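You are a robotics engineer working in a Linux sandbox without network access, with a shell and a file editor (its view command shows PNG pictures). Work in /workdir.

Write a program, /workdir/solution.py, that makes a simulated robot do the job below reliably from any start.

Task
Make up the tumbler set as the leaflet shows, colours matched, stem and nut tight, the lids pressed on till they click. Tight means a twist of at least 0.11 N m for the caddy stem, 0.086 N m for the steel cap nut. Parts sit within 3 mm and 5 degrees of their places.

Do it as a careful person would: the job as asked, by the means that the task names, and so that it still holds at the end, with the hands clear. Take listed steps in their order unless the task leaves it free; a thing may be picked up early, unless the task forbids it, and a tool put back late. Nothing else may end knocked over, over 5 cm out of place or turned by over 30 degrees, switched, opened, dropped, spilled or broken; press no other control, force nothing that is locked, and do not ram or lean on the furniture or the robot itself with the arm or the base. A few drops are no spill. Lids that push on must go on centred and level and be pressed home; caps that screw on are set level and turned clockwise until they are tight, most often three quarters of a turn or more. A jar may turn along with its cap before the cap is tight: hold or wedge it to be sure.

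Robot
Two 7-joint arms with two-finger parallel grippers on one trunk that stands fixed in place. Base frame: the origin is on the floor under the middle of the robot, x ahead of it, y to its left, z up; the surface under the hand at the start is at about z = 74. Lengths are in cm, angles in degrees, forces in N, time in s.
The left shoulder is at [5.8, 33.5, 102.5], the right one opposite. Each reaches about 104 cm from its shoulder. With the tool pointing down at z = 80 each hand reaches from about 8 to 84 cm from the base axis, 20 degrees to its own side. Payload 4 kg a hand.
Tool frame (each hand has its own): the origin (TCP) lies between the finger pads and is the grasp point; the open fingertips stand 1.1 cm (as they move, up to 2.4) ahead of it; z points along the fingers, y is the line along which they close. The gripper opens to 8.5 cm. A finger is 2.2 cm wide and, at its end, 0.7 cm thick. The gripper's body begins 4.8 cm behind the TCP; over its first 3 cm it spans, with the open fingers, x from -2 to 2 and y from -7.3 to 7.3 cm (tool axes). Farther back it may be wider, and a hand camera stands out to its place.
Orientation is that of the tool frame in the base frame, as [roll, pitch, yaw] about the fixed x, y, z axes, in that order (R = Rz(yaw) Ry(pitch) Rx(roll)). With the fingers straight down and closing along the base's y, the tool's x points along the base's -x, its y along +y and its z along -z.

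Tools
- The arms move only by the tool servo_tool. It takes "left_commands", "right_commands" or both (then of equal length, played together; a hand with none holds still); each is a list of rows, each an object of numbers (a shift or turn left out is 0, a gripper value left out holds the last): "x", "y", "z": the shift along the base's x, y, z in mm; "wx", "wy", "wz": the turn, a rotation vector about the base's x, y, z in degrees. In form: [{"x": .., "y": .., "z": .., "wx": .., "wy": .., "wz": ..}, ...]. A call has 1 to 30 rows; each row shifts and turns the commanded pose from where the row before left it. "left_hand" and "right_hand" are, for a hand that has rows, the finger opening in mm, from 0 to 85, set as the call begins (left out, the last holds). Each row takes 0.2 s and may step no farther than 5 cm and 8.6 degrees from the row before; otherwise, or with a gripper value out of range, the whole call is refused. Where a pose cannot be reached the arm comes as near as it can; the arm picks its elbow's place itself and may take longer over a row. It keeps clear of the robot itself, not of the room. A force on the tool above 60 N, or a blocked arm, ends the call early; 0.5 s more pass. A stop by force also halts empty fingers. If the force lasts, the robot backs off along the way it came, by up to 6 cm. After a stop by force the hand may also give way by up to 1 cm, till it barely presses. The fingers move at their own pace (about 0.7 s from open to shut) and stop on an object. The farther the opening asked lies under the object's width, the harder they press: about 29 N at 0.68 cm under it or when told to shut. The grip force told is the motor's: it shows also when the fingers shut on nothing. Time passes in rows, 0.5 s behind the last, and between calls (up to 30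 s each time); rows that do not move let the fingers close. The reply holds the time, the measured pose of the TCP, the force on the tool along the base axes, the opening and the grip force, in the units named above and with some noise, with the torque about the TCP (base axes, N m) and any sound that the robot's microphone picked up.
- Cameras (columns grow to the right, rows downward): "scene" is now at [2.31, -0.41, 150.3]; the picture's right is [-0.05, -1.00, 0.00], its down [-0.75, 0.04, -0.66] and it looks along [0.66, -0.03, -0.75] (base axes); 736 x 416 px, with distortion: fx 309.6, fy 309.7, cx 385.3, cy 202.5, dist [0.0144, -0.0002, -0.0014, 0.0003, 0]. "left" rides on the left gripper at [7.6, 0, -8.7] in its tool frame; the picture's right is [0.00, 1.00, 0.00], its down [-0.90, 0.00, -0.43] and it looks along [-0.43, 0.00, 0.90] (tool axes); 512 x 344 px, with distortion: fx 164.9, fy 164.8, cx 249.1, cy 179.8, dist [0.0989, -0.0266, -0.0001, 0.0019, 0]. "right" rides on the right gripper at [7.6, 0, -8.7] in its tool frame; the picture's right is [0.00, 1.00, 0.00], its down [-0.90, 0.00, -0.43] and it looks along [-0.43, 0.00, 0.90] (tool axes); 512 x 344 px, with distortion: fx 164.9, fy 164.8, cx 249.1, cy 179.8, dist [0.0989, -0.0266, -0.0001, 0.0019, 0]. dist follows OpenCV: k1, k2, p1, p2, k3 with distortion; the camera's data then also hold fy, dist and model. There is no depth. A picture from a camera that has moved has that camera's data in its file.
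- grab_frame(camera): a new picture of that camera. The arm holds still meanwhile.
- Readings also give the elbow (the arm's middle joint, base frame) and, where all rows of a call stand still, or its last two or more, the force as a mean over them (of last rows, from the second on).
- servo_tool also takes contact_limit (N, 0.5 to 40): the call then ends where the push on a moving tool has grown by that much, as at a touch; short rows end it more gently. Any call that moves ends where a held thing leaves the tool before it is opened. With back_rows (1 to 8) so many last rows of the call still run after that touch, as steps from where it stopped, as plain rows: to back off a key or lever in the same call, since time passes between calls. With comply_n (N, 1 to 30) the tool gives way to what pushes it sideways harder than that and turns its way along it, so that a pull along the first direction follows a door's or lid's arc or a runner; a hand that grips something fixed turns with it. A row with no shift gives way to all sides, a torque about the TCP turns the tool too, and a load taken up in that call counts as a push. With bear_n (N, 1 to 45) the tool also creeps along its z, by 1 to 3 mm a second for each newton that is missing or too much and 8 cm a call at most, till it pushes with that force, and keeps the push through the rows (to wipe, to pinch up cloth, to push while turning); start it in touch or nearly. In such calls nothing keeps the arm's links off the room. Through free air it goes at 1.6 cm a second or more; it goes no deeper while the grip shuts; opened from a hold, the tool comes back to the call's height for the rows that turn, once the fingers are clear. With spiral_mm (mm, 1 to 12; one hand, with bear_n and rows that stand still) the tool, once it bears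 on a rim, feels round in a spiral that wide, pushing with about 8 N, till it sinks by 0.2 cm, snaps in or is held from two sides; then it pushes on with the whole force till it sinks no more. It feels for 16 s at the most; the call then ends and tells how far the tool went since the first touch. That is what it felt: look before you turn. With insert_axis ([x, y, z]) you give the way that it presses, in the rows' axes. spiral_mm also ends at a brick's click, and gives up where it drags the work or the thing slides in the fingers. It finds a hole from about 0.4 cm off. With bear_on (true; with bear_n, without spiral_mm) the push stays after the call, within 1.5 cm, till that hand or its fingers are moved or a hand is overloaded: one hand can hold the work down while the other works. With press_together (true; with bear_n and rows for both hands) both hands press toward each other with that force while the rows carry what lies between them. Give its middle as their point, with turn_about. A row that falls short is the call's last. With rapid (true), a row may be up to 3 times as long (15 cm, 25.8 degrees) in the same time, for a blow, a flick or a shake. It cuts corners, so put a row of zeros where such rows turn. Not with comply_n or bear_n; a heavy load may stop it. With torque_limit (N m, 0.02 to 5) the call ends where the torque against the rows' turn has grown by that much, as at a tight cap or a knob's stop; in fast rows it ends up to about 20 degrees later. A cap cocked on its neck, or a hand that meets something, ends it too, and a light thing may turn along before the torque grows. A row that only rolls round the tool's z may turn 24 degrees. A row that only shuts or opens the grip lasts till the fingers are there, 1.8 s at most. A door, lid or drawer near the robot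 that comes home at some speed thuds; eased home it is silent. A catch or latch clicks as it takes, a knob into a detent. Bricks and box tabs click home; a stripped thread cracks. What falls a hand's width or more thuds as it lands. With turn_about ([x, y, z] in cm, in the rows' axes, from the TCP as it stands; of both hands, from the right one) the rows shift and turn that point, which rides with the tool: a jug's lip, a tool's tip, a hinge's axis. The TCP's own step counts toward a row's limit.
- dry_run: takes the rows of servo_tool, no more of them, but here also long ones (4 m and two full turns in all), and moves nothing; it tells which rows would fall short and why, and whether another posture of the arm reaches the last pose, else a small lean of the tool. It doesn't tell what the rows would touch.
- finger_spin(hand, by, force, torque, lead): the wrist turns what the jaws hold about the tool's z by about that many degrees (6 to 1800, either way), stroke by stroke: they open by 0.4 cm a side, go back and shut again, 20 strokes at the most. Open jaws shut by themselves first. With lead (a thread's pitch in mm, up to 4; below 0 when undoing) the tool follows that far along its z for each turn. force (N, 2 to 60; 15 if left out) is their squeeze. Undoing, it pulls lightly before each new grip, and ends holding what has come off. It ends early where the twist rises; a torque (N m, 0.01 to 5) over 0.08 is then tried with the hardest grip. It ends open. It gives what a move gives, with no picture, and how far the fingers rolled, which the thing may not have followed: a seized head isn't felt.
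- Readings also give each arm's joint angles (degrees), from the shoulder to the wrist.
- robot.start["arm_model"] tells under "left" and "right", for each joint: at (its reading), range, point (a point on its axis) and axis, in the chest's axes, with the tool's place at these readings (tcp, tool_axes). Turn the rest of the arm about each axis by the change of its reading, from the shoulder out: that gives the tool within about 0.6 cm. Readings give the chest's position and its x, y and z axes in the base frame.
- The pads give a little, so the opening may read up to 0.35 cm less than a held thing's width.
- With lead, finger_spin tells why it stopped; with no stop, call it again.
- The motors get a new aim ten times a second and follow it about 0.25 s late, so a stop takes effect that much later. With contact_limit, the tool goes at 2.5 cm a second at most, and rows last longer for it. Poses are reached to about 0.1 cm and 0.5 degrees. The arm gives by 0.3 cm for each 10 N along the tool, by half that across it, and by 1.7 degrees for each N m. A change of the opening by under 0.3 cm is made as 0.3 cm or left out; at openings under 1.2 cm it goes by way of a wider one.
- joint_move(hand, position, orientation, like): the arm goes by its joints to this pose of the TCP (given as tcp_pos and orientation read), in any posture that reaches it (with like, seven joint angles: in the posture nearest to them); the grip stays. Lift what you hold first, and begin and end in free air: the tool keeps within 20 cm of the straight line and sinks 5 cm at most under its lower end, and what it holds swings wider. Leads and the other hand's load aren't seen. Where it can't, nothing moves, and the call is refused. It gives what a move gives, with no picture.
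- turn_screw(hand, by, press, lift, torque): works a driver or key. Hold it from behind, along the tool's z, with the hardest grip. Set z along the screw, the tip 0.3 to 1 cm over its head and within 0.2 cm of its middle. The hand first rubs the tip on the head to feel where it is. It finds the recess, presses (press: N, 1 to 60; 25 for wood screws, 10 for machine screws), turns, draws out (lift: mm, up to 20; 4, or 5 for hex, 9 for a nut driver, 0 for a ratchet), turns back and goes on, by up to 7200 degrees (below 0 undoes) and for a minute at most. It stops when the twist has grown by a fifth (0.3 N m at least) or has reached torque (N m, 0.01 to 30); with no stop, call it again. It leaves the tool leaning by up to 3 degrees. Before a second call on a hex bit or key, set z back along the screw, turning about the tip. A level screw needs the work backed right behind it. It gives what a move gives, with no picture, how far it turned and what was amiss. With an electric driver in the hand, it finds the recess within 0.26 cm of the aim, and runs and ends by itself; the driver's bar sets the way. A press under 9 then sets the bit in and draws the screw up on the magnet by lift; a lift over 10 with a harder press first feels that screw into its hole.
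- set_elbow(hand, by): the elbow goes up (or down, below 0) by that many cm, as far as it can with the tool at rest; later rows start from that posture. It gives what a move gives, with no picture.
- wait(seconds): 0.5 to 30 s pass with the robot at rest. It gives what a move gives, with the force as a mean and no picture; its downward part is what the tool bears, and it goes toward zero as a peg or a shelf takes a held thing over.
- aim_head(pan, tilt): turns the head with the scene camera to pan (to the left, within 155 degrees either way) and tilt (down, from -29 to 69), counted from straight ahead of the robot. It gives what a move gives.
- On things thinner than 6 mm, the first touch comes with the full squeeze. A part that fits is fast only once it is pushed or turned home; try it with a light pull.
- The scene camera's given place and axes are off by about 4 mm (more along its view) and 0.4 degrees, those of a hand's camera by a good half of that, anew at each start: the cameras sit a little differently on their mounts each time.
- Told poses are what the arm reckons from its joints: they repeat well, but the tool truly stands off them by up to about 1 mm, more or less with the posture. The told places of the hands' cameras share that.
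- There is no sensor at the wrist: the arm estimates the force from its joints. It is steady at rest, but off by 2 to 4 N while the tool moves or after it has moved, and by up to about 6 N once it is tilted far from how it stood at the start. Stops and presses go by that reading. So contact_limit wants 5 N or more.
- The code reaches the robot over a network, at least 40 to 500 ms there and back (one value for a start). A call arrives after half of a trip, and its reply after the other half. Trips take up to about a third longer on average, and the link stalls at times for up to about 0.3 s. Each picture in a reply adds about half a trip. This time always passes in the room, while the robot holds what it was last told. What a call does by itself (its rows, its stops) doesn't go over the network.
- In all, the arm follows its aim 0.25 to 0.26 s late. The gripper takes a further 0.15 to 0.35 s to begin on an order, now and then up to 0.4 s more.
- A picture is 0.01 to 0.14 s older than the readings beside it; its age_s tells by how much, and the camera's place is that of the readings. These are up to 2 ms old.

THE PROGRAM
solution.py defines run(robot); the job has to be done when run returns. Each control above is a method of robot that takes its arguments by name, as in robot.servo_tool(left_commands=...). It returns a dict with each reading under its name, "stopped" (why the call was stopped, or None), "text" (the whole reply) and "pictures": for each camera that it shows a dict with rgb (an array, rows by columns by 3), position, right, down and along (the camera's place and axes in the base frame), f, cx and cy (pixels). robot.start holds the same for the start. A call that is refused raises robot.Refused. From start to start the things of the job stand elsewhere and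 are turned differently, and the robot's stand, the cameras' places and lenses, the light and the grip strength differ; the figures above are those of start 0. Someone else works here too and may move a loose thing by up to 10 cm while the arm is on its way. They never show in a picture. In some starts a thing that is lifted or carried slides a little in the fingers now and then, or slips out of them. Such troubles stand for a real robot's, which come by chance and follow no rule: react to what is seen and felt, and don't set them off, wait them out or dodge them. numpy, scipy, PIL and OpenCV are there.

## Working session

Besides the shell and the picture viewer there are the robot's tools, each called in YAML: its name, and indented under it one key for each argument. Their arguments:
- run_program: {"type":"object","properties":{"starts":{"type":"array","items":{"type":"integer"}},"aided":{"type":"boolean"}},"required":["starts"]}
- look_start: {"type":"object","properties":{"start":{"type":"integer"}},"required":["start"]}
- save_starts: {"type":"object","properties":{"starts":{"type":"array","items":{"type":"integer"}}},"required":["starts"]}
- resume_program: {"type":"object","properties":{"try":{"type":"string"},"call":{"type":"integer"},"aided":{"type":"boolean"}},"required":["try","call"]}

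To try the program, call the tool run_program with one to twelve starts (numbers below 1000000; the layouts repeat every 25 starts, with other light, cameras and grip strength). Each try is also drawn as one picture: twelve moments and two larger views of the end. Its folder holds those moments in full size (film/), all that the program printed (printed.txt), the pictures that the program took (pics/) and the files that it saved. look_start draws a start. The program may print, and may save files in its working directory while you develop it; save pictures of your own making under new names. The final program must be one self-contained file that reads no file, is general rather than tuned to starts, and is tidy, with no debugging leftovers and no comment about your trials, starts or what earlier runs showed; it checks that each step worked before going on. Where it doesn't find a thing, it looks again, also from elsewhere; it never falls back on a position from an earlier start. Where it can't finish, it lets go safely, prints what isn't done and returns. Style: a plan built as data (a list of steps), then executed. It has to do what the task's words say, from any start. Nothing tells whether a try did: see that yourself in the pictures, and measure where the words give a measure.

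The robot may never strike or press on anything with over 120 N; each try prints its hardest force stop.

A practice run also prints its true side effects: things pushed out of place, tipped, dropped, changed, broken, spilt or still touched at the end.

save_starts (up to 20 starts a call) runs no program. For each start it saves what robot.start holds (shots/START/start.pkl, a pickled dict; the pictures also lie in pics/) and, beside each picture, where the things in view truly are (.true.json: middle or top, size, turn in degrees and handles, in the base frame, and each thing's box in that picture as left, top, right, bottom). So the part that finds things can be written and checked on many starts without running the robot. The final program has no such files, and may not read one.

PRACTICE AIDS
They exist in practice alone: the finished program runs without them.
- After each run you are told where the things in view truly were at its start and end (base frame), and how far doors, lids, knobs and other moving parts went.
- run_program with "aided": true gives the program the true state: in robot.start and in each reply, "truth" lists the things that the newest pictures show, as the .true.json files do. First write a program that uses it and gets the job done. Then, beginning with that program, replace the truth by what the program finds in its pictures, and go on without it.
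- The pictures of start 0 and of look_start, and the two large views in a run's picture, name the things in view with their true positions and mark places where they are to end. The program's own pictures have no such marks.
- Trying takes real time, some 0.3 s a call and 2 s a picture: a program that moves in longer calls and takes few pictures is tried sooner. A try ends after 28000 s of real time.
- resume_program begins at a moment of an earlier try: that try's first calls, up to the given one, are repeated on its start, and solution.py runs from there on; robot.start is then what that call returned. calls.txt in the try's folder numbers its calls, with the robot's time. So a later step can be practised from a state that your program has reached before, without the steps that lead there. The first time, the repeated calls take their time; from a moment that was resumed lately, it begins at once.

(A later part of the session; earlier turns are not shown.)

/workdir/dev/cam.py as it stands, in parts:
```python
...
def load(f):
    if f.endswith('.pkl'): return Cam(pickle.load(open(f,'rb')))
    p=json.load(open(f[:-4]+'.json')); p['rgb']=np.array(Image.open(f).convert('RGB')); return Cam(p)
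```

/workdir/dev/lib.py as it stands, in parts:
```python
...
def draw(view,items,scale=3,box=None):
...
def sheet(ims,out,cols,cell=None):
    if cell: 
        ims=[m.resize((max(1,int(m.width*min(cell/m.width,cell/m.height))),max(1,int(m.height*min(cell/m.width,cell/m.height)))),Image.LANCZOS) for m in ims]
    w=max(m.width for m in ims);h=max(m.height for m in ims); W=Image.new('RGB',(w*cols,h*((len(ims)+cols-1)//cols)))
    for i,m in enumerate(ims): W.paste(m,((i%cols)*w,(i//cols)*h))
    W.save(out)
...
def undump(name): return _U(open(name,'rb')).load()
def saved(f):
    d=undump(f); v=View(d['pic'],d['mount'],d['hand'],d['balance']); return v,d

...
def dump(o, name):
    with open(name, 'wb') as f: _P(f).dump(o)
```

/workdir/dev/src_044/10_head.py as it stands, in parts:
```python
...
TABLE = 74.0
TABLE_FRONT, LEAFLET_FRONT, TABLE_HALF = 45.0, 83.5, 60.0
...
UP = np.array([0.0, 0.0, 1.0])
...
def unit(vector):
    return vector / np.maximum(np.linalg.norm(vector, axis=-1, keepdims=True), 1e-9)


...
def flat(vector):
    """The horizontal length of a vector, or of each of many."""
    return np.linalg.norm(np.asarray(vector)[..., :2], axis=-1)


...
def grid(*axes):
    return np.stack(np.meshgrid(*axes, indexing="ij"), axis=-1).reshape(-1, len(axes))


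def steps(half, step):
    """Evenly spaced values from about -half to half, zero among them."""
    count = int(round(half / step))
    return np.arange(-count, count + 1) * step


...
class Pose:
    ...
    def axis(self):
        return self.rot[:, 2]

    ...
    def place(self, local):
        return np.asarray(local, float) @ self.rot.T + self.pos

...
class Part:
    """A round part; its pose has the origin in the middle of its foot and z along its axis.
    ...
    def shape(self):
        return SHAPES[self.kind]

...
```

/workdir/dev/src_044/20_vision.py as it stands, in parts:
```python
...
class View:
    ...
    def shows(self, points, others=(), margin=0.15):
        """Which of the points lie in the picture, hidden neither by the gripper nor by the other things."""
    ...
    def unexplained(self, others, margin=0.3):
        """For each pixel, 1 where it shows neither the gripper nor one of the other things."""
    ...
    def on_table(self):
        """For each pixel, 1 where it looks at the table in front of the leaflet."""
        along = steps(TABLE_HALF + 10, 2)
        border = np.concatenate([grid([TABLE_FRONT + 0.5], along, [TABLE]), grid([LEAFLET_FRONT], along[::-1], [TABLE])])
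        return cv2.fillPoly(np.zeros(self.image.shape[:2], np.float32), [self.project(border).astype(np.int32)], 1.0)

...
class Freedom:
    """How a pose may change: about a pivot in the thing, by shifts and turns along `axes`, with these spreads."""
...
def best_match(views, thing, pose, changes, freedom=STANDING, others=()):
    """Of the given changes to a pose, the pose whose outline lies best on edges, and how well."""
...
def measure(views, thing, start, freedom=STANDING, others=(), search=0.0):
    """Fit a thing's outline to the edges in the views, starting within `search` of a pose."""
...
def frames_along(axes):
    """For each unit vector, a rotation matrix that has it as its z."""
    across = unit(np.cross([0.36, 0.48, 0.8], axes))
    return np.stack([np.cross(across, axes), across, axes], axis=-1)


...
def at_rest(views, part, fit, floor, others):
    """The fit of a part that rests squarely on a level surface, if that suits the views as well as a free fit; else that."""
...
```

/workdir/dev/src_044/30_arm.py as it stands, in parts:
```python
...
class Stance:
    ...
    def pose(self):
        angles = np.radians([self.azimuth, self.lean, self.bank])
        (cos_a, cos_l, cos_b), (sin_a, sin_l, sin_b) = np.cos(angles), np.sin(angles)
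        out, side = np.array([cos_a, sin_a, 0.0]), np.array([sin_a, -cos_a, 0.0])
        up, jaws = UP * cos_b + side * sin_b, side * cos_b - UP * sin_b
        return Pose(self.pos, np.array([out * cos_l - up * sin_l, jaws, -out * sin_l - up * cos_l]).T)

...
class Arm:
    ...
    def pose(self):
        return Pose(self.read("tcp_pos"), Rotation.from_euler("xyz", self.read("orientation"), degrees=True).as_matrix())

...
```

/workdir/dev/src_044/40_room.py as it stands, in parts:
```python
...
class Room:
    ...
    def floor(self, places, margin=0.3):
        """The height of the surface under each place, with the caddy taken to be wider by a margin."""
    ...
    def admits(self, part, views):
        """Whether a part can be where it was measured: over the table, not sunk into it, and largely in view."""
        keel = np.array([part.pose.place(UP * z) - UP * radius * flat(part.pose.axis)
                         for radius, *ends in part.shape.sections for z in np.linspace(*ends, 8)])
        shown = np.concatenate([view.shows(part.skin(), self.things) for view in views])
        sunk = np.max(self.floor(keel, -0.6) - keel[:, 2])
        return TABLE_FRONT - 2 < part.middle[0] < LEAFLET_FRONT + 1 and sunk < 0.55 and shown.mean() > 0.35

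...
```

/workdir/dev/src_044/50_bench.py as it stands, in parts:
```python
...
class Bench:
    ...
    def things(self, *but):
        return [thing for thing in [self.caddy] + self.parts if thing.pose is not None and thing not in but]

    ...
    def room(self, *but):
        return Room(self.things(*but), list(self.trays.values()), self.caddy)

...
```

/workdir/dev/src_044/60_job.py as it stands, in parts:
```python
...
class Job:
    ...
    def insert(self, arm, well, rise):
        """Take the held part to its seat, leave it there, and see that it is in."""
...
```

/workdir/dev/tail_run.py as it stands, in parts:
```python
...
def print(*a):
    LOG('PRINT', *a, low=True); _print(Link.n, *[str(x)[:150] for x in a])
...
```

View /tmp/a.png

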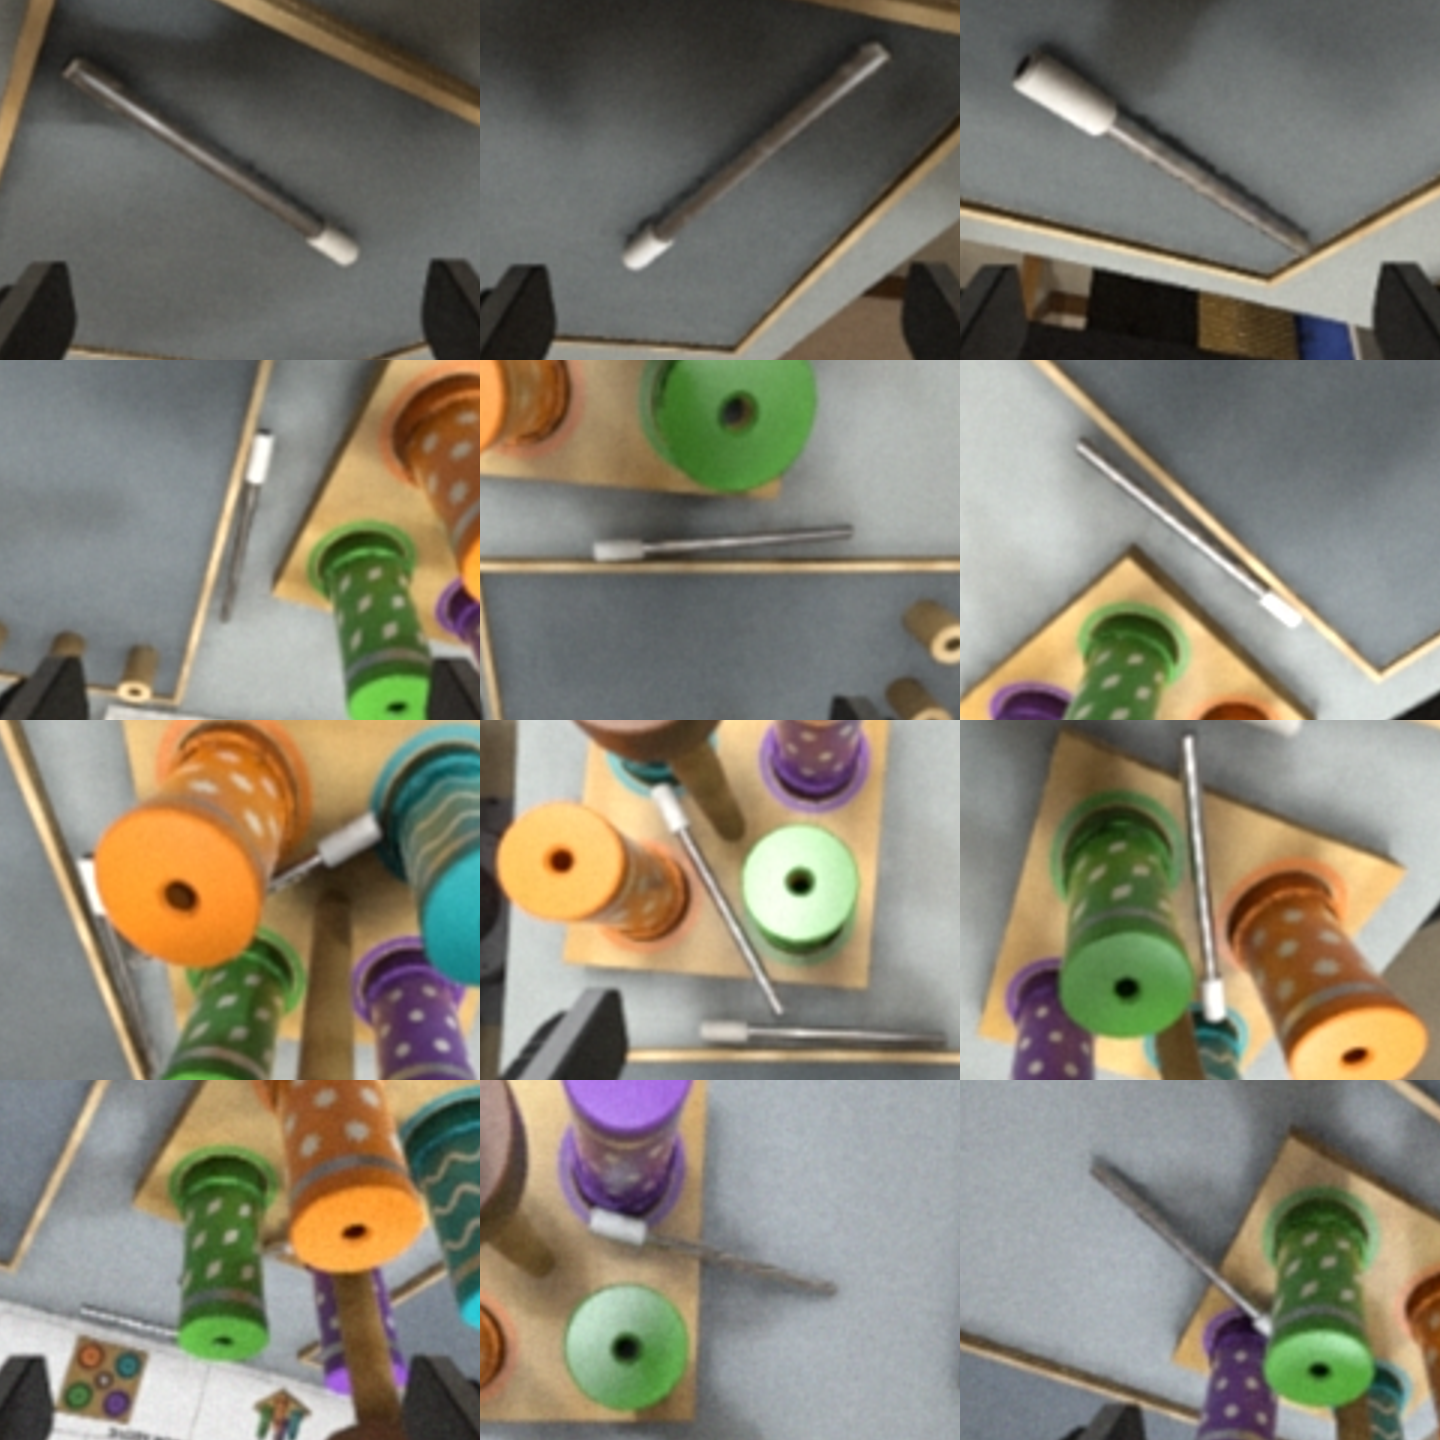

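```bash
cd /workdir; export OMP_NUM_THREADS=1; cat > /tmp/straw_new.py <<'E'
def straw_likeness(views, layers, tips, axes, split=False):
    """For each place of a straw's tip and way of its axis, how much the views show a white tip there, on a grey line."""
    white, line = np.zeros(len(axes)), np.zeros(len(axes))
    for view, layer in zip(views, layers):
        across = unit(np.cross(axes, view.eye - tips))

        def read(along, aside):
            return view.read(layer, tips[:, None, None] + axes[:, None, None] * np.reshape(along, (-1, 1, 1))
                             + across[:, None, None] * np.reshape(aside, (-1, 1)))

        pale = read([-0.9, 0, 0.9], [-0.95, -0.3, 0.3, 0.95])
        free, pale = pale[..., 1:3, 3].mean(axis=(1, 2)), pale[..., :3].min(axis=-1)
        inside, flanks = pale[..., 1:3].mean(axis=2), pale[..., [0, 3]].max(axis=2)
        beyond = read([2.1], [0])[:, 0, 0, :3].min(axis=-1)
        white += free * (0.75 * np.clip((inside - flanks) / 0.2, -0.3, 1).mean(axis=1) + 0.25 * np.clip((inside.min(axis=1) - beyond) / 0.2, -0.3, 1))
        tube = read(-np.arange(1.9, 12.8, 0.9), [-0.75, -0.2, 0, 0.2, 0.75])
        middle = tube[..., 1:4, :3]
        apart = np.sqrt(np.maximum(np.sum((middle - tube[..., :1, :3]) * (middle - tube[..., 4:, :3]), axis=-1).max(axis=2), 0))
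        line += np.mean(apart / (apart + 0.2) * tube[..., 2, 3], axis=1)
    return (white, line) if split else np.maximum(white, 0) ** 0.5 * line ** 0.5


def straw_layers(view, others):
    grey = np.clip((0.42 - view.hsv[..., 1]) / 0.12, 0, 1)
    return np.dstack([np.log(view.smooth / view.balance + 8), grey * view.unexplained(others)]).astype(np.float32)


def find_straw(views, straw, place, others):
    random = np.random.default_rng(0)
    layers = [straw_layers(view, others) for view in views]
    tips = grid(steps(17, 0.35), steps(17, 0.35), np.arange(TABLE + 0.55, TABLE + 16, 0.35)) + place * [1, 1, 0]
    tips = tips[tips[:, 0] < LEAFLET_FRONT + 0.5]
    votes = np.zeros(len(tips))
    for view, layer in zip(views, layers):
        pale = cv2.morphologyEx(layer[..., :3].min(axis=2), cv2.MORPH_OPEN, np.ones((3, 3)))
        blobs = np.clip(cv2.morphologyEx(pale, cv2.MORPH_TOPHAT, np.ones((15, 15))) / 0.25, 0, 1) * layer[..., 3] * np.clip(view.hsv[..., 2] - 0.3, 0, 1.3)
        votes += view.read(cv2.GaussianBlur(blobs, (0, 0), 2.0), tips)
    order = np.argsort(-votes)[:4000]
    tips, votes, found = tips[order], votes[order], []
    while len(tips) and len(found) < 10:
        tip = tips[0]
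        tips = tips[np.linalg.norm(tips - tip, axis=1) > 1.3]
        axes = unit(random.normal(size=(6000, 3)) * np.array([[1, 1, 1], [1, 1, 0.2]])[np.arange(6000) % 2])
        places = tip + random.normal(0, 0.15, axes.shape)
        for scatter in (0.4, 0.3, 0.2, 0.12, 0.06, 0.0):
            scores = straw_likeness(views, layers, places, axes) * (places[:, 2] - 12.9 * axes[:, 2] > TABLE - 0.3) * (axes[:, 2] > -0.5)
            best = np.repeat(np.argsort(-scores)[:8], 50)
            places = places[best] + random.normal(0, scatter, (len(best), 3))
            axes = unit(axes[best] + random.normal(0, scatter / 10, (len(best), 3)))
        found.append((scores.max(), len(found), Pose(places[0] - 12.9 * axes[0], frames_along(axes[0])), [x[0] for x in straw_likeness(views, layers, places[:1], axes[:1], True)]))
    return max(found, key=lambda e: e[0])
E
cat > dev/t_straw.py <<'E'
import sys; sys.path.insert(0,'/workdir/dev')
from lib import *
exec(open('/tmp/straw_new.py').read())
rows=pickle.load(open('/tmp/straw_rows.pkl','rb')); seen={}; todo=[]
for r in rows:
    near=[t for t in r['truth'] if flat(r['place']-t['centre'])<11 and t['centre'][2]>70]
    key=(r['run'],tuple(tuple(t['centre']) for t in near) or tuple((r['place']//8).tolist()))
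    seen[key]=seen.get(key,0)+1
    if seen[key]<=(2 if near else 1): todo.append((r,near))
part=int(sys.argv[1]); out=[]
for r,near in todo[part::2]:
    vs=[saved(f"runs/{r['run']}/v{n:03d}.pkl") for n in r['ns']]; b=vs[-1][1]['bench']; vs=[v for v,_ in vs]; t=time.time()
    others=[o for o in b.things() if o.colour=='steel']
    s,k,pose,(w,l)=find_straw(vs,Part('straw','steel'),r['place'],others); mid=pose.place(UP*7.1)
    e=min([np.linalg.norm(mid-t_['centre']) for t_ in r['truth']] or [99])
    out.append((r['run'],r['ns'],len(near),s,k,w,l,e,mid,pose.axis,min([np.linalg.norm(r['mid']-t_['centre']) for t_ in r['truth']] or [99]),time.time()-t))
pickle.dump(out,open(f'/tmp/straw_out{part}.pkl','wb'))
E
cat > /tmp/s7.py <<'E'
import pickle,numpy as np
np.set_printoptions(precision=1,suppress=True)
o=pickle.load(open('/tmp/straw_out0.pkl','rb'))+pickle.load(open('/tmp/straw_out1.pkl','rb'))
good=[x for x in o if x[7]<1.0]; print(len(o),'good',len(good),'time',np.mean([x[-1] for x in o]).round(1),'err pct',np.percentile([x[7] for x in good],[50,90,100]).round(2).tolist(),'old good',sum(x[10]<1 for x in o))
print('scores of good',np.sort([x[3] for x in good])[:14].round(2).tolist(),'ranks',np.bincount([x[4] for x in good]))
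print('scores of bad',np.sort([x[3] for x in o if x[7]>=1])[::-1][:14].round(2).tolist())
for x in sorted(o,key=lambda x:-x[3]):
    if x[7]>=1 and (x[2] or x[3]>0.9): print(x[0][-7:],x[1][-1],len(x[1]),'near',x[2],f's{x[3]:.2f} k{x[4]} w{x[5]:.2f} l{x[6]:.2f} e{x[7]:.1f}',x[8],x[9])
E
(python3 dev/t_straw.py 0 & python3 dev/t_straw.py 1; wait); python3 /tmp/s7.py
```

```text
132 good 72 time 2.5 err pct [0.44, 0.69, 0.81] old good 71
scores of good [1.55, 1.81, 1.9, 1.98, 2.03, 2.08, 2.18, 2.24, 2.3, 2.3, 2.32, 2.37, 2.39, 2.42] ranks [26 17 15  5  2  3  1  1  1  1]
scores of bad [2.54, 2.48, 2.43, 2.39, 2.34, 2.24, 2.22, 2.21, 2.2, 2.15, 2.15, 2.14, 2.14, 2.14]
_start1 1454 3 near 0 s2.54 k3 w2.99 l2.15 e19.2 [ 74.9 -29.2  81.8] [0.1 0.  1. ]
_start1 1310 3 near 0 s2.48 k6 w2.91 l2.10 e29.3 [ 69.5 -11.6  75.2] [-1.   0.   0.1]
_start1 990 3 near 1 s2.43 k7 w2.64 l2.23 e11.8 [ 60.5 -11.3  75.3] [-1.  0.  0.]
_start1 1323 3 near 0 s2.39 k2 w2.60 l2.19 e39.3 [84.2 -8.9 74.6] [ 0.  -1.   0.1]
_start6 1173 3 near 0 s2.34 k1 w2.76 l1.99 e18.9 [ 84.6 -11.9  74.7] [-0.1 -1.   0.1]
_start5 1368 3 near 1 s2.24 k2 w3.00 l1.67 e1.8 [57.5 -5.9 78.4] [-0.5  0.8 -0.2]
_start0 1483 3 near 0 s2.22 k9 w2.36 l2.08 e77.2 [57.3 -5.7 74.8] [ 1.   0.1 -0.1]
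_start0 1512 3 near 0 s2.21 k7 w2.14 l2.29 e79.1 [60.9 -6.6 75.8] [-1.  0.  0.]
_start1 1129 3 near 1 s2.20 k7 w2.44 l1.99 e5.1 [ 67.1 -12.6  75.2] [-1.  -0.   0.1]
_start6 1557 3 near 0 s2.15 k0 w2.40 l1.93 e45.2 [ 84.8 -12.1  74.6] [-0.1 -1.   0.1]
_start6 1843 3 near 2 s2.15 k1 w2.53 l1.82 e1.3 [ 56.6 -12.7  75.7] [-1.   0.2 -0.1]
_start7 1078 3 near 0 s2.14 k4 w2.20 l2.09 e7.8 [ 62.4 -22.3  74.8] [-1.   0.1 -0. ]
_start6 1471 3 near 0 s2.14 k2 w2.53 l1.82 e38.0 [ 56.4 -15.6  74.5] [ 1.   0.1 -0. ]
_start6 1569 3 near 0 s2.14 k1 w2.87 l1.60 e40.7 [ 68.7 -16.1  75.9] [-1.  -0.1  0.1]
_start2 1028 3 near 0 s2.13 k9 w2.34 l1.95 e19.4 [ 67.6 -18.1  75.4] [-1.   0.1  0.1]
_start6 1115 3 near 0 s2.12 k5 w2.30 l1.96 e19.3 [ 84.7 -12.9  74.6] [-0. -1.  0.]
_start2 1109 3 near 0 s2.11 k8 w2.43 l1.83 e22.4 [ 71.5 -21.8  84.9] [-0.4 -0.2  0.9]
_start5 984 3 near 0 s2.09 k5 w2.05 l2.13 e23.8 [ 82.5 -23.5  81.7] [-0.  -0.5  0.9]
_start6 1499 3 near 0 s2.08 k0 w2.12 l2.04 e39.8 [ 65.3 -16.2  75.6] [-1.  -0.   0.1]
_start0 1500 3 near 0 s2.01 k5 w2.11 l1.91 e87.3 [83.4 -6.9 74.7] [ 0.1 -1.   0. ]
_start2 1602 3 near 0 s1.94 k9 w1.80 l2.09 e16.9 [ 56.9 -18.1  76.3] [-1.  -0.   0.1]
_start6 1126 3 near 1 s1.92 k3 w2.31 l1.60 e18.5 [ 85.  -10.   74.7] [-0.  -1.   0.1]
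_start2 1180 3 near 0 s1.90 k9 w2.01 l1.79 e13.4 [ 83.2 -15.4  82.8] [-0.2 -0.5  0.8]
_start2 1324 3 near 0 s1.88 k3 w2.06 l1.72 e21.0 [49.1 -4.1 86.2] [0.6 0.5 0.6]
_start2 1016 3 near 0 s1.88 k3 w2.02 l1.74 e2.7 [84.5 -4.3 74.4] [ 0.  -1.   0.1]
_start6 1701 3 near 0 s1.85 k6 w2.03 l1.69 e40.0 [ 68.1 -15.6  74.4] [-1.   0.1 -0.1]
_start7 1127 3 near 0 s1.85 k7 w2.17 l1.57 e6.7 [ 60.1 -24.   76.1] [-0.9  0.3 -0.2]
_start2 1310 3 near 1 s1.84 k9 w2.88 l1.17 e13.9 [56.6  3.2 78.7] [ 0.1 -0.8  0.5]
_start0 1312 3 near 0 s1.84 k8 w2.19 l1.54 e20.8 [ 82.  -16.3  87.7] [-0.  -0.8  0.5]
_start2 1006 3 near 0 s1.83 k7 w2.24 l1.49 e3.3 [80.9 -2.9 76.7] [-0.1 -0.9  0.4]
_start7 1406 3 near 0 s1.82 k6 w1.83 l1.81 e25.7 [ 86.2 -19.9  82.3] [-0.4 -0.1  0.9]
_start6 1458 3 near 0 s1.81 k1 w2.43 l1.35 e33.8 [ 54.6 -10.2  83.9] [0.6 0.4 0.7]
_start5 894 3 near 0 s1.80 k1 w1.77 l1.84 e15.9 [82.4 -9.3 82. ] [-0.  -0.5  0.9]
_start0 1538 3 near 0 s1.76 k1 w1.84 l1.69 e86.4 [49.7 27.1 75.4] [-0.1 -1.   0.1]
_start5 1462 3 near 2 s1.75 k0 w3.00 l1.02 e10.1 [ 52.3 -14.6  75.7] [ 1.   0.2 -0.1]
_start2 1225 3 near 0 s1.74 k9 w1.94 l1.57 e18.4 [ 68.2 -17.3  74.4] [-1.   0.3 -0. ]
_start5 973 3 near 0 s1.73 k4 w1.97 l1.53 e17.1 [81.8  5.1 74.6] [0.1 1.  0.1]
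_start0 1062 3 near 0 s1.72 k1 w2.51 l1.18 e8.6 [76.3  3.7 81.1] [ 0.7  0.6 -0.5]
_start6 1187 3 near 0 s1.71 k8 w2.00 l1.47 e7.4 [62.5 -4.  81.7] [-0.2 -0.1  1. ]
_start5 956 3 near 0 s1.69 k5 w1.87 l1.53 e26.6 [80.6 18.2 75.9] [ 0.3 -1.  -0.1]
_start6 1414 3 near 0 s1.69 k0 w1.72 l1.66 e30.3 [85.  18.8 81.8] [-0.3  0.7  0.7]
_start0 1560 3 near 0 s1.67 k7 w1.82 l1.54 e88.9 [ 38.  -38.6  86. ] [0.9 0.3 0.1]
_start6 1143 3 near 1 s1.66 k1 w1.76 l1.56 e15.5 [81.3 -6.6 82.8] [-0.4 -0.6  0.6]
_start2 1363 3 near 1 s1.66 k5 w1.99 l1.38 e16.6 [53.9 -4.8 85.6] [-0.7  0.6 -0.5]
_start7 1067 3 near 0 s1.63 k8 w1.53 l1.75 e27.9 [ 85.5 -20.9  84.5] [-0.3 -0.2  0.9]
_start7 1489 3 near 0 s1.61 k2 w1.48 l1.76 e1.3 [ 71.5 -41.2  84. ] [-0.1  0.   1. ]
_start6 1364 3 near 0 s1.57 k8 w1.40 l1.77 e24.8 [79.8 27.1 78.9] [0.  0.8 0.6]
_start5 923 3 near 0 s1.55 k5 w1.65 l1.45 e16.5 [ 80.7 -16.3  75.3] [0.3 1.  0. ]
_start2 1446 3 near 0 s1.54 k6 w1.68 l1.40 e14.4 [55.7  1.1 81.6] [-0.4 -0.8 -0.4]
_start5 872 3 near 1 s1.52 k1 w1.42 l1.63 e12.0 [80.  -7.  77.9] [-0.1 -0.9  0.3]
_start7 1443 3 near 0 s1.52 k4 w1.54 l1.50 e12.4 [ 45.3 -18.6  74. ] [ 0. -1.  0.]
_start7 1099 3 near 1 s1.47 k4 w1.96 l1.10 e12.5 [56.  -7.  80.7] [ 0.4 -0.1  0.9]
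_start0 1469 3 near 0 s1.46 k3 w1.67 l1.27 e77.5 [60.3 -6.1 74.3] [-1.   0.2 -0.1]
_start2 1213 3 near 0 s1.44 k8 w1.61 l1.28 e18.6 [64.9 -7.7 81.5] [-0.8  0.1  0.5]
_start0 1525 3 near 0 s1.40 k6 w1.32 l1.48 e80.9 [46.8  7.4 77.9] [0.4 0.8 0.5]
_start0 1575 3 near 0 s1.31 k3 w1.55 l1.10 e92.6 [61.3 17.7 84.3] [-0.8 -0.   0.6]
_start2 1407 3 near 0 s1.27 k5 w1.38 l1.16 e7.1 [61.4 -4.8 79.8] [-0.4 -0.4  0.8]
_start2 1498 3 near 0 s1.24 k9 w1.24 l1.23 e21.7 [48.3  4.7 78.9] [ 0.4 -0.8  0.5]
_start6 1374 3 near 0 s1.17 k2 w1.24 l1.10 e19.4 [74.3 21.9 80.6] [-0.7  0.7  0.3]
_start7 1114 3 near 0 s1.17 k9 w1.22 l1.12 e15.7 [52.8 -4.5 81.6] [-0.6 -0.5  0.6]
```

```bash
cd /workdir; export OMP_NUM_THREADS=1; cat > /tmp/s8.py <<'E'
import sys; sys.path.insert(0,'/workdir/dev')
from lib import *
o=pickle.load(open('/tmp/straw_out0.pkl','rb'))+pickle.load(open('/tmp/straw_out1.pkl','rb'))
F={0:[],1:[]}
for x in o:
    if 1<=x[7]<4: continue
    per=[]
    for n in x[1]:
        v,d=saved(f'runs/{x[0]}/v{n:03d}.pkl'); b=d['bench']; tip=x[8]+5.8*x[9]
        if not v.shows(tip[None],b.things())[0]: continue
        pts=grid(np.arange(46.,83),np.arange(-55.,50),[TABLE]); pts=pts[(b.room().floor(pts,1.0)==TABLE)]; pts=pts[v.shows(pts,b.things())]
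        g=v.read(v.hsv,pts); table=np.median(g[g[:,1]<0.2,2])
        h=v.read(v.hsv,tip+np.array([-.6,0,.6])[:,None]*x[9]).mean(axis=0); per.append((h[2]/table,h[1],h[2],table))
    if per: F[int(x[7]<1)].append(np.array(per))
for k in (1,0):
    a=np.concatenate(F[k]); print('true' if k else 'false',len(F[k]))
    for j,nm in enumerate(('rel table','sat','hsv v','table')): print('  ',nm,np.percentile(a[:,j],[2,10,25,50,75,90,98]))
    print('   mean of views',np.percentile([p[:,0].mean() for p in F[k]],[0,10,25,50,75,90,100]))
E
python3 /tmp/s8.py
```

```text
true 72
   rel table [0.82 1.12 1.26 1.42 1.51 1.63 1.72]
   sat [0.02 0.03 0.03 0.05 0.07 0.09 0.12]
   hsv v [1.16 1.46 1.66 1.84 1.95 2.05 2.19]
   table [1.08 1.18 1.22 1.3  1.37 1.42 1.46]
   mean of views [0.94 1.17 1.33 1.41 1.5  1.54 1.63]
false 54
   rel table [0.62 0.72 0.88 1.07 1.25 1.37 1.53]
   sat [0.   0.01 0.03 0.07 0.09 0.15 0.4 ]
   hsv v [0.81 0.94 1.14 1.37 1.59 1.76 1.82]
   table [1.09 1.14 1.21 1.28 1.35 1.41 1.49]
   mean of views [0.71 0.82 0.89 1.07 1.22 1.29 1.41]
```

```bash
cd /workdir; export OMP_NUM_THREADS=1; cat > /tmp/straw_new.py <<'E'
def straw_chart(view, things):
    """For each pixel: how white it is, how grey, its brightness, and whether it should be of some colour."""
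    _, vivid, bright = view.hsv.transpose(2, 0, 1)
    table = view.read(view.hsv, grid(np.arange(46.0, 82), np.arange(-55.0, 50), [TABLE]))
    table = np.percentile(table[(table[:, 1] < 0.2) & (table[:, 2] > 0.4), 2], 80)
    free = view.unexplained([thing for thing in things if thing.colour == "steel"]) 
    white = np.clip((bright / table - 1.05) / 0.2, 0, 1) * np.clip((0.2 - vivid) / 0.06, 0, 1) * view.on_table()
    grey = np.clip((0.36 - vivid) / 0.12, 0, 1)
    coloured = 1 - cv2.dilate(view.unexplained([thing for thing in things if thing.colour != "steel"], 0.0), np.ones((5, 5)))
    return np.dstack([white * free, grey * free, np.log(bright + 0.1), coloured]).astype(np.float32)


def straw_likeness(views, layers, tips, axes, split=False):
    """For each place of a straw's tip and way of its axis, how much the views show a white tip there, on a grey line."""
    white, line = np.zeros(len(axes)), np.zeros(len(axes))
    for view, layer in zip(views, layers):
        across = unit(np.cross(axes, view.eye - tips))

        def read(along, aside):
            return view.read(layer, tips[:, None, None] + axes[:, None, None] * np.reshape(along, (-1, 1, 1))
                             + across[:, None, None] * np.reshape(aside, (-1, 1)))

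        pale = read([-1.0, 0, 1.0, 2.2], [-0.9, -0.35, 0.35, 0.9])[..., 0]
        white += pale[:, :3, 1:3].mean(axis=(1, 2)) - 0.7 * pale[:, :3, ::3].mean(axis=(1, 2)) - 0.3 * pale[:, 3, 1:3].mean(axis=1)
        _, grey, bright, coloured = np.moveaxis(read(-np.arange(1.9, 12.8, 0.9), [-0.75, -0.2, 0, 0.2, 0.75]), -1, 0)
        flanks = bright[..., ::4] * grey[..., ::4] + bright[..., ::-4] * (1 - grey[..., ::4])
        apart = np.sqrt(np.maximum(np.prod(bright[..., 1:4, None] - flanks[..., None, :], axis=-1).max(axis=2), 0))
        line += np.mean(np.maximum(apart / (apart + 0.12) * grey[..., ::4].mean(axis=2), 0.7 * coloured[..., 2]) * grey[..., 1:4].mean(axis=2), axis=1)
    return (white, line) if split else np.maximum(white, 0) ** 0.5 * line ** 0.5


def find_straw(views, straw, place, others):
    random = np.random.default_rng(0)
    layers = [straw_chart(view, others) for view in views]
    tips = grid(steps(17, 0.35), steps(17, 0.35), np.arange(TABLE + 0.55, TABLE + 16, 0.35)) + place * [1, 1, 0]
    tips = tips[tips[:, 0] < LEAFLET_FRONT + 0.5]
    votes = np.zeros(len(tips))
    for view, layer in zip(views, layers):
        blobs = cv2.morphologyEx(layer[..., 0], cv2.MORPH_OPEN, np.ones((3, 3)))
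        votes += view.read(cv2.GaussianBlur(blobs, (0, 0), 2.0) - 0.7 * cv2.GaussianBlur(blobs, (0, 0), 9.0), tips)
    order = np.argsort(-votes)[:4000]
    tips, votes, found = tips[order], votes[order], []
    while len(tips) and len(found) < 10:
        tip = tips[0]
        tips = tips[np.linalg.norm(tips - tip, axis=1) > 1.3]
        axes = unit(random.normal(size=(6000, 3)) * np.array([[1, 1, 1], [1, 1, 0.2]])[np.arange(6000) % 2])
        places = tip + random.normal(0, 0.15, axes.shape)
        for scatter in (0.4, 0.3, 0.2, 0.12, 0.06, 0.0):
            scores = straw_likeness(views, layers, places, axes) * (places[:, 2] - 12.9 * axes[:, 2] > TABLE - 0.3) * (axes[:, 2] > -0.5)
            best = np.repeat(np.argsort(-scores)[:8], 50)
            places = places[best] + random.normal(0, scatter, (len(best), 3))
            axes = unit(axes[best] + random.normal(0, scatter / 10, (len(best), 3)))
        found.append((scores.max(), len(found), Pose(places[0] - 12.9 * axes[0], frames_along(axes[0])), [x[0] for x in straw_likeness(views, layers, places[:1], axes[:1], True)]))
    return max(found, key=lambda e: e[0])
E
sed -i "s/others=\[o for o in b.things() if o.colour=='steel'\]/others=b.things()/" dev/t_straw.py
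sed -i 's/if x\[7\]>=1 and (x\[2\] or x\[3\]>0.9)/if x[7]>=1 and (x[2] or x[3]>1.15)/' /tmp/s7.py
(python3 dev/t_straw.py 0 & python3 dev/t_straw.py 1; wait); python3 /tmp/s7.py | head -24
```

```text
132 good 70 time 2.4 err pct [0.37, 0.59, 0.95] old good 71
scores of good [1.01, 1.11, 1.17, 1.2, 1.2, 1.23, 1.35, 1.42, 1.46, 1.52, 1.6, 1.62, 1.67, 1.68] ranks [30 17  8  3  1  3  3  1  2  2]
scores of bad [1.86, 1.77, 1.77, 1.68, 1.59, 1.58, 1.57, 1.57, 1.56, 1.5, 1.47, 1.43, 1.35, 1.34]
_start2 1786 3 near 1 s1.86 k2 w1.47 l2.36 e1.0 [55.9 15.9 74.8] [-0.5 -0.8  0.1]
_start1 1454 3 near 0 s1.77 k2 w1.71 l1.83 e18.8 [ 74.8 -29.8  81.6] [0.1 0.1 1. ]
_start5 984 3 near 0 s1.77 k1 w1.63 l1.92 e22.8 [ 82.2 -22.9  80.5] [ 0.  -0.5  0.9]
_start5 1155 3 near 0 s1.68 k1 w1.36 l2.08 e1.2 [ 62.5 -13.5  75.4] [-1.  -0.   0.1]
_start6 1115 3 near 0 s1.59 k8 w1.46 l1.72 e6.2 [64.4 -6.  81.4] [ 0.4 -0.4  0.8]
_start5 905 3 near 0 s1.58 k7 w1.65 l1.51 e14.3 [82.1 -9.3 74.9] [0.1 1.  0. ]
_start5 894 3 near 0 s1.57 k0 w1.65 l1.50 e14.3 [82.3 -7.7 74.5] [ 0.1 -1.  -0. ]
_start5 1368 3 near 1 s1.57 k0 w1.62 l1.52 e1.4 [57.1 -5.2 77.6] [-0.5  0.8 -0.3]
_start5 923 3 near 0 s1.56 k7 w1.51 l1.60 e14.4 [82.  -9.7 75. ] [0.1 1.  0. ]
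_start7 1489 3 near 0 s1.50 k1 w1.58 l1.42 e1.2 [ 71.  -41.2  84. ] [-0.1  0.   1. ]
_start5 956 3 near 0 s1.47 k7 w1.48 l1.46 e14.9 [ 82.2 -10.5  74.2] [ 0.2  1.  -0.1]
_start2 1310 3 near 1 s1.43 k5 w1.04 l1.95 e2.2 [80.9 -5.6 76.3] [-0.1  1.   0.1]
_start2 1363 3 near 1 s1.35 k4 w1.11 l1.66 e2.6 [80.8 -6.2 76.6] [-0.2  1.   0.2]
_start5 973 3 near 0 s1.34 k4 w1.24 l1.44 e15.1 [82.2  0.2 74. ] [ 0.1 -1.  -0. ]
_start6 1414 3 near 0 s1.34 k6 w1.11 l1.61 e10.7 [61.  30.5 79.7] [0.5 0.3 0.8]
_start7 1457 3 near 1 s1.33 k2 w1.07 l1.65 e1.3 [ 70.6 -41.6  83.5] [0.  0.1 1. ]
_start2 1006 3 near 0 s1.30 k1 w1.24 l1.38 e34.5 [50.9  9.9 77.6] [ 0.3 -0.8  0.4]
_start2 1180 3 near 0 s1.29 k0 w1.14 l1.47 e10.9 [81.5 -9.6 84.3] [-0.1 -0.8  0.6]
_start7 1395 3 near 1 s1.27 k1 w0.90 l1.80 e1.3 [ 70.8 -41.   84.1] [ 0. -0.  1.]
_start5 872 3 near 1 s1.26 k4 w1.01 l1.57 e12.1 [80.2 -3.6 77. ] [ 0. -1.  0.]
_start0 1560 3 near 0 s1.23 k4 w0.99 l1.53 e88.7 [ 48.3 -42.8  83.8] [1.  0.3 0.1]
```

```bash
cd /workdir; export OMP_NUM_THREADS=1; sed -i 's/    return max(found, key=lambda e: e\[0\])/    return sorted(found, key=lambda e: -e[0]), layers/' /tmp/straw_new.py
python3 - <<'E'
s=open('/workdir/dev/t_straw.py').read()
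a=s.index("    s,k,pose,(w,l)"); b=s.index("pickle.dump(out")
s=s[:a]+'''    p=Part('straw','steel'); found,layers=find_straw(vs,p,r['place'],others); cands=[]; room=b.room()
    for s,k,pose,_ in found[:5]:
        fr=Freedom((0.5,0.5,0.5,3.5,3.5,0.001),pose.rot,UP*7.1); rnd=np.random.default_rng(0)
        for sc in (1.0,0.4):
            pose=best_match(vs,p,pose,rnd.normal(size=(1500,6))*fr.spread*sc/2,fr,room.things)[0]
        f=measure(vs,p,pose,fr,room.things); f=at_rest(vs,p,f,room.floor(f.pose.place([UP*7.1]),0.0)[0],room.things)
        w,l=[x[0] for x in straw_likeness(vs,layers,f.pose.place([UP*12.9]),f.pose.axis[None],True)]; mid=f.pose.place(UP*7.1)
        cands.append(dict(s=s,k=k,w=w,l=l,sup=f.support,n=f.points,mid=mid,pose=f.pose,adm=room.admits(replace(p,pose=f.pose),vs),e=min([np.linalg.norm(mid-t_['centre']) for t_ in r['truth']] or [99])))
    out.append((r['run'],r['ns'],len(near),cands,time.time()-t))
'''+s[b:]
s=s.replace("pickle.dump(out,open(f'/tmp/straw_out{part}.pkl','wb'))","dump(out,f'/tmp/straw_out{part}.pkl')")
open('/workdir/dev/t_straw.py','w').write(s)
E
cat > /tmp/s7.py <<'E'
import sys; sys.path.insert(0,'/workdir/dev')
from lib import *
o=undump('/tmp/straw_out0.pkl')+undump('/tmp/straw_out1.pkl')
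def merit(c): return c['sup']+0.25*c['w']+0.1*c['l']-(0 if c['adm'] else 0.3)
best=[(x,max(x[3],key=merit)) for x in o]
good=[c for x,c in best if c['e']<1]; bad=[c for x,c in best if c['e']>=1]
print(len(o),'good',len(good),'time',np.mean([x[-1] for x in o]).round(1),'err',np.percentile([c['e'] for c in good],[50,90,100]),'not admitted',sum(not c['adm'] for c in good))
for nm,f in (('merit',merit),('w',lambda c:c['w']),('l',lambda c:c['l']),('sup',lambda c:c['sup'])):
    print(nm,'good',np.sort([f(c) for c in good])[:8],'bad',np.sort([f(c) for c in bad])[::-1][:8])
for x,c in sorted(best,key=lambda e:-merit(e[1])):
    if c['e']>=1 and (x[2] or merit(c)>0.9): print(x[0][-7:],x[1][-1],'near',x[2],f"m{merit(c):.2f} sup{c['sup']:.2f} w{c['w']:.2f} l{c['l']:.2f} e{c['e']:.1f}",c['mid'],c['pose'].axis,'best e %.1f'%min(q['e'] for q in x[3]))
E
(python3 dev/t_straw.py 0 & python3 dev/t_straw.py 1; wait); python3 /tmp/s7.py | head -24
```

```text
132 good 76 time 3.5 err [0.2  0.54 0.94] not admitted 5
merit good [0.47 0.68 0.85 0.85 0.85 0.86 0.86 0.87] bad [1.34 1.24 1.03 1.02 0.99 0.98 0.95 0.95]
w good [0.   0.12 0.45 0.52 0.53 0.6  0.73 0.77] bad [2.27 2.04 1.47 1.21 1.01 0.99 0.96 0.92]
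l good [0.67 0.7  0.98 1.01 1.04 1.05 1.11 1.19] bad [1.92 1.81 1.66 1.58 1.57 1.53 1.52 1.52]
sup good [0.43 0.46 0.47 0.52 0.54 0.57 0.57 0.57] bad [0.76 0.76 0.73 0.72 0.71 0.68 0.64 0.63]
_start7 866 near 1 m1.34 sup0.68 w2.04 l1.47 e1.2 [66.83 -0.21 75.04] [0.06 0.99 0.14] best e 0.6
_start7 947 near 1 m1.24 sup0.52 w2.27 l1.53 e2.4 [ 71.55 -20.98  77.56] [-0.49  0.75 -0.45] best e 0.8
_start5 984 near 0 m1.03 sup0.63 w0.82 l1.92 e23.8 [ 82.42 -23.6   81.73] [-0.02 -0.5   0.86] best e 18.4
_start5 894 near 0 m1.02 sup0.56 w1.21 l1.57 e15.3 [82.39 -8.65 80.86] [-0.   -0.51  0.86] best e 14.3
_start5 1368 near 1 m0.99 sup0.52 w1.47 l1.11 e2.7 [57.33 -5.57 79.22] [-0.47  0.8  -0.37] best e 1.7
_start5 956 near 0 m0.98 sup0.71 w0.71 l0.88 e15.2 [ 82.54 -10.57  74.88] [-0.  1.  0.] best e 14.8
_start1 1454 near 0 m0.95 sup0.76 w0.57 l0.48 e19.5 [ 75.45 -29.39  81.7 ] [ 0. -0.  1.] best e 19.5
_start2 1363 near 1 m0.95 sup0.60 w0.82 l1.52 e1.5 [81.03 -5.74 75.48] [-0.11  0.98  0.16] best e 1.5
_start2 1310 near 1 m0.93 sup0.60 w0.58 l1.81 e2.5 [80.36 -5.75 76.35] [-0.05  1.    0.05] best e 2.5
_start5 1462 near 2 m0.76 sup0.73 w0.92 l0.96 e2.2 [58.23  6.38 74.39] [-0.04  1.    0.04] best e 0.3
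_start5 872 near 1 m0.66 sup0.55 w0.20 l0.66 e12.1 [79.95 -7.26 78.59] [-0.39 -0.68  0.61] best e 2.8
_start7 1058 near 1 m0.60 sup0.36 w0.56 l0.99 e5.4 [ 60.73 -16.55  84.12] [ 0.18 -0.19  0.97] best e 4.6
_start7 1099 near 1 m0.27 sup0.35 w0.42 l1.13 e13.7 [54.66 -6.07 80.66] [ 0.45 -0.26  0.85] best e 13.3
```

```bash
cd /workdir; export OMP_NUM_THREADS=1; python3 - <<'E'
s=open('/tmp/straw_new.py').read()
a=s.index("def find_straw")
s=s[:a]+'''from scipy.spatial import KDTree
def bears(room, feet, axes):
    """For each foot place and axis, whether a straw would rest there: sunk in nowhere, held up on both sides of its middle."""
    stations = (feet[:, None] + axes[:, None] * np.linspace(0.2, 14, 17)[:, None]).reshape(-1, 3)
    sunk = (stations[:, 2] < room.floor(stations, -0.5) - 0.1).reshape(-1, 17)
    held = (stations[:, 2] < room.floor(stations) + 1.0) | (KDTree(room.points).query(stations, distance_upper_bound=1.1)[0] < 1.1)
    held = held.reshape(-1, 17)
    return ~sunk.any(axis=1) & held[:, :9].any(axis=1) & held[:, 8:].any(axis=1) & (stations[:, 0] < LEAFLET_FRONT).reshape(-1, 17).all(axis=1)


def find_straw(views, straw, place, others, room):
    random = np.random.default_rng(0)
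    layers = [straw_chart(view, others) for view in views]
    tips = grid(steps(17, 0.35), steps(17, 0.35), np.arange(TABLE + 0.55, TABLE + 16, 0.35)) + place * [1, 1, 0]
    tips = tips[tips[:, 0] < LEAFLET_FRONT - 0.5]
    for other in others:
        if other.colour == "steel":
            tips = tips[np.linalg.norm(tips - other.pose.place(UP * (other.shape.height - 1)), axis=1) > 2.2]
    votes = np.zeros(len(tips))
    for view, layer in zip(views, layers):
        blobs = cv2.morphologyEx(layer[..., 0], cv2.MORPH_OPEN, np.ones((3, 3)))
        votes += view.read(cv2.GaussianBlur(blobs, (0, 0), 2.0) - 0.7 * cv2.GaussianBlur(blobs, (0, 0), 9.0), tips)
    order = np.argsort(-votes)[:4000]
    tips, votes, found = tips[order], votes[order], []
    while len(tips) and len(found) < 10:
        tip = tips[0]
        tips = tips[np.linalg.norm(tips - tip, axis=1) > 1.3]
        axes = unit(random.normal(size=(9000, 3)) * np.array([[1, 1, 1], [1, 1, 0.2]])[np.arange(9000) % 2])
        places = tip + random.normal(0, 0.25, axes.shape)
        for scatter in (0.4, 0.3, 0.2, 0.12, 0.06, 0.0):
            resting, scores = bears(room, places - 12.9 * axes, axes), np.zeros(len(axes))
            if resting.any():
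                scores[resting] = straw_likeness(views, layers, places[resting], axes[resting])
            best = np.repeat(np.argsort(-scores)[:8], 50)
            places = places[best] + random.normal(0, scatter, (len(best), 3))
            axes = unit(axes[best] + random.normal(0, scatter / 10, (len(best), 3)))
        found.append((scores.max(), len(found), Pose(places[0] - 12.9 * axes[0], frames_along(axes[0])), 0))
    return sorted(found, key=lambda e: -e[0]), layers
'''
open('/tmp/straw_new.py','w').write(s)
s=open('/workdir/dev/t_straw.py').read()
s=s.replace("r['place'],others); cands=[]; room=b.room()","r['place'],others,b.room()); cands=[]; room=b.room()").replace("adm=room.admits(replace(p,pose=f.pose),vs)","adm=bears(room,f.pose.pos[None],f.pose.axis[None])[0]").replace("(0.5,0.5,0.5,3.5,3.5,0.001)","(0.4,0.4,0.4,2.5,2.5,0.001)")
open('/workdir/dev/t_straw.py','w').write(s)
E
(python3 dev/t_straw.py 0 & python3 dev/t_straw.py 1; wait); python3 /tmp/s7.py | head -24
```

```text
132 good 76 time 2.9 err [0.2  0.38 0.96] not admitted 2
merit good [0.74 0.84 0.86 0.88 0.92 0.94 0.98 0.99] bad [0.94 0.86 0.84 0.82 0.76 0.74 0.7  0.7 ]
w good [0.01 0.25 0.34 0.46 0.52 0.69 0.75 0.77] bad [1.27 1.   0.92 0.85 0.85 0.79 0.72 0.71]
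l good [0.59 0.7  0.74 0.98 1.02 1.04 1.04 1.04] bad [1.63 1.53 1.49 1.45 1.44 1.33 1.24 1.13]
sup good [0.49 0.51 0.53 0.54 0.55 0.57 0.57 0.57] bad [0.69 0.65 0.64 0.62 0.61 0.6  0.55 0.52]
_start2 1363 near 1 m0.94 sup0.60 w0.92 l1.08 e6.8 [61.43 -4.79 79.32] [ 0.06 -0.79  0.61] best e 6.7
_start1 1442 near 1 m0.82 sup0.40 w1.27 l1.08 e1.1 [ 58.68 -38.26  75.12] [-0.98  0.19  0.02] best e 0.7
_start5 1329 near 2 m0.76 sup0.50 w0.65 l0.96 e1.1 [ 63.28 -14.38  75.25] [-0.99  0.14 -0.07] best e 1.1
_start5 872 near 1 m0.67 sup0.40 w0.72 l0.93 e7.9 [64.33 -2.74 82.11] [ 0.34  0.28 -0.9 ] best e 5.9
_start2 1310 near 1 m0.65 sup0.65 w-0.33 l0.88 e19.9 [53.9   9.42 74.52] [-1.   -0.01  0.02] best e 9.2
_start5 883 near 1 m0.58 sup0.42 w0.20 l1.01 e10.5 [64.7   1.27 83.09] [-0.46  0.89  0.02] best e 9.5
_start7 1099 near 1 m0.54 sup0.29 w0.56 l1.10 e14.2 [54.99 -5.52 80.38] [ 0.5  -0.36  0.79] best e 13.6
_start7 1058 near 1 m0.53 sup0.38 w0.27 l0.84 e5.9 [ 61.3  -16.42  84.36] [-0.02  0.03 -1.  ] best e 5.9
_start7 1457 near 1 m0.33 sup0.25 w0.14 l0.44 e6.8 [ 72.62 -37.35  77.1 ] [-0.5  -0.84 -0.22] best e 6.2
_start7 1395 near 1 m0.24 sup0.11 w0.24 l0.62 e7.6 [ 75.53 -41.88  76.92] [-0.94  0.09  0.33] best e 6.2
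```

```bash
cd /workdir; export OMP_NUM_THREADS=1; python3 - <<'E'
s=open('/tmp/straw_new.py').read()
s=s.replace('''    white = np.clip((bright / table - 1.05) / 0.2, 0, 1) * np.clip((0.2 - vivid) / 0.06, 0, 1) * view.on_table()
''','')
s=s.replace('''    return np.dstack([white''','''    white = np.clip((bright / table - 1.05 + 0.45 * coloured) / 0.2, 0, 1) * np.clip((0.2 - vivid) / 0.06, 0, 1) * np.maximum(view.on_table(), coloured)
    return np.dstack([white''')
open('/tmp/straw_new.py','w').write(s)
E
(python3 dev/t_straw.py 0 & python3 dev/t_straw.py 1; wait); python3 /tmp/s7.py | head -24
cat > /tmp/s9.py <<'E'
import sys; sys.path.insert(0,'/workdir/dev')
from lib import *
exec(open('/tmp/straw_new.py').read())
o=undump('/tmp/straw_out0.pkl')+undump('/tmp/straw_out1.pkl'); ims=[]
for a in sys.argv[1:]:
    s,n=a.split(':'); x=[x for x in o if x[0].endswith('start'+s) and x[1][-1]==int(n)][0]
    for q in x[1]:
        v,d=saved(f'runs/{x[0]}/v{q:03d}.pkl'); L=straw_chart(v,d['bench'].things()); im=v.image.copy(); im[...,0]=im[...,0]*(1-L[...,0])+255*L[...,0]; im[...,1]*=1-L[...,0]; im[...,2]=im[...,2]*(1-L[...,0])+255*L[...,0]; v.image=im
        c=max(x[3],key=lambda c:c['sup']+.25*c['w']); ims.append(draw(v,[(Part('straw','steel'),c['pose'],[])],1,(40,0,472,260)))
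sheet(ims,'/tmp/a.png',3)
E
python3 /tmp/s9.py 7:1058 2:1310 5:872 1:1442
```

```text
132 good 86 time 3.1 err [0.2  0.33 0.83] not admitted 3
merit good [0.72 0.74 0.8  0.85 0.86 0.88 0.88 0.92] bad [0.82 0.82 0.82 0.8  0.74 0.72 0.72 0.71]
w good [0.01 0.23 0.34 0.52 0.67 0.69 0.77 0.8 ] bad [1.34 1.28 1.27 1.06 1.01 1.   0.8  0.79]
l good [0.55 0.56 0.59 0.64 0.7  0.71 0.76 0.76] bad [1.63 1.53 1.45 1.44 1.22 1.09 1.08 1.07]
sup good [0.41 0.49 0.49 0.51 0.53 0.54 0.55 0.56] bad [0.66 0.63 0.55 0.53 0.52 0.5  0.5  0.48]
_start1 1442 near 1 m0.82 sup0.40 w1.27 l1.08 e1.1 [ 58.68 -38.26  75.12] [-0.98  0.19  0.02] best e 0.7
_start7 1395 near 1 m0.69 sup0.43 w0.69 l0.82 e9.1 [ 76.59 -36.57  76.93] [-0.05 -0.99 -0.09] best e 8.8
_start7 1099 near 1 m0.68 sup0.48 w0.64 l0.44 e3.4 [ 60.05 -17.14  81.74] [-0.69 -0.05  0.72] best e 3.4
_start7 1457 near 1 m0.68 sup0.48 w0.50 l0.77 e9.5 [ 76.68 -37.15  76.15] [-0.05 -0.99 -0.11] best e 9.3
```

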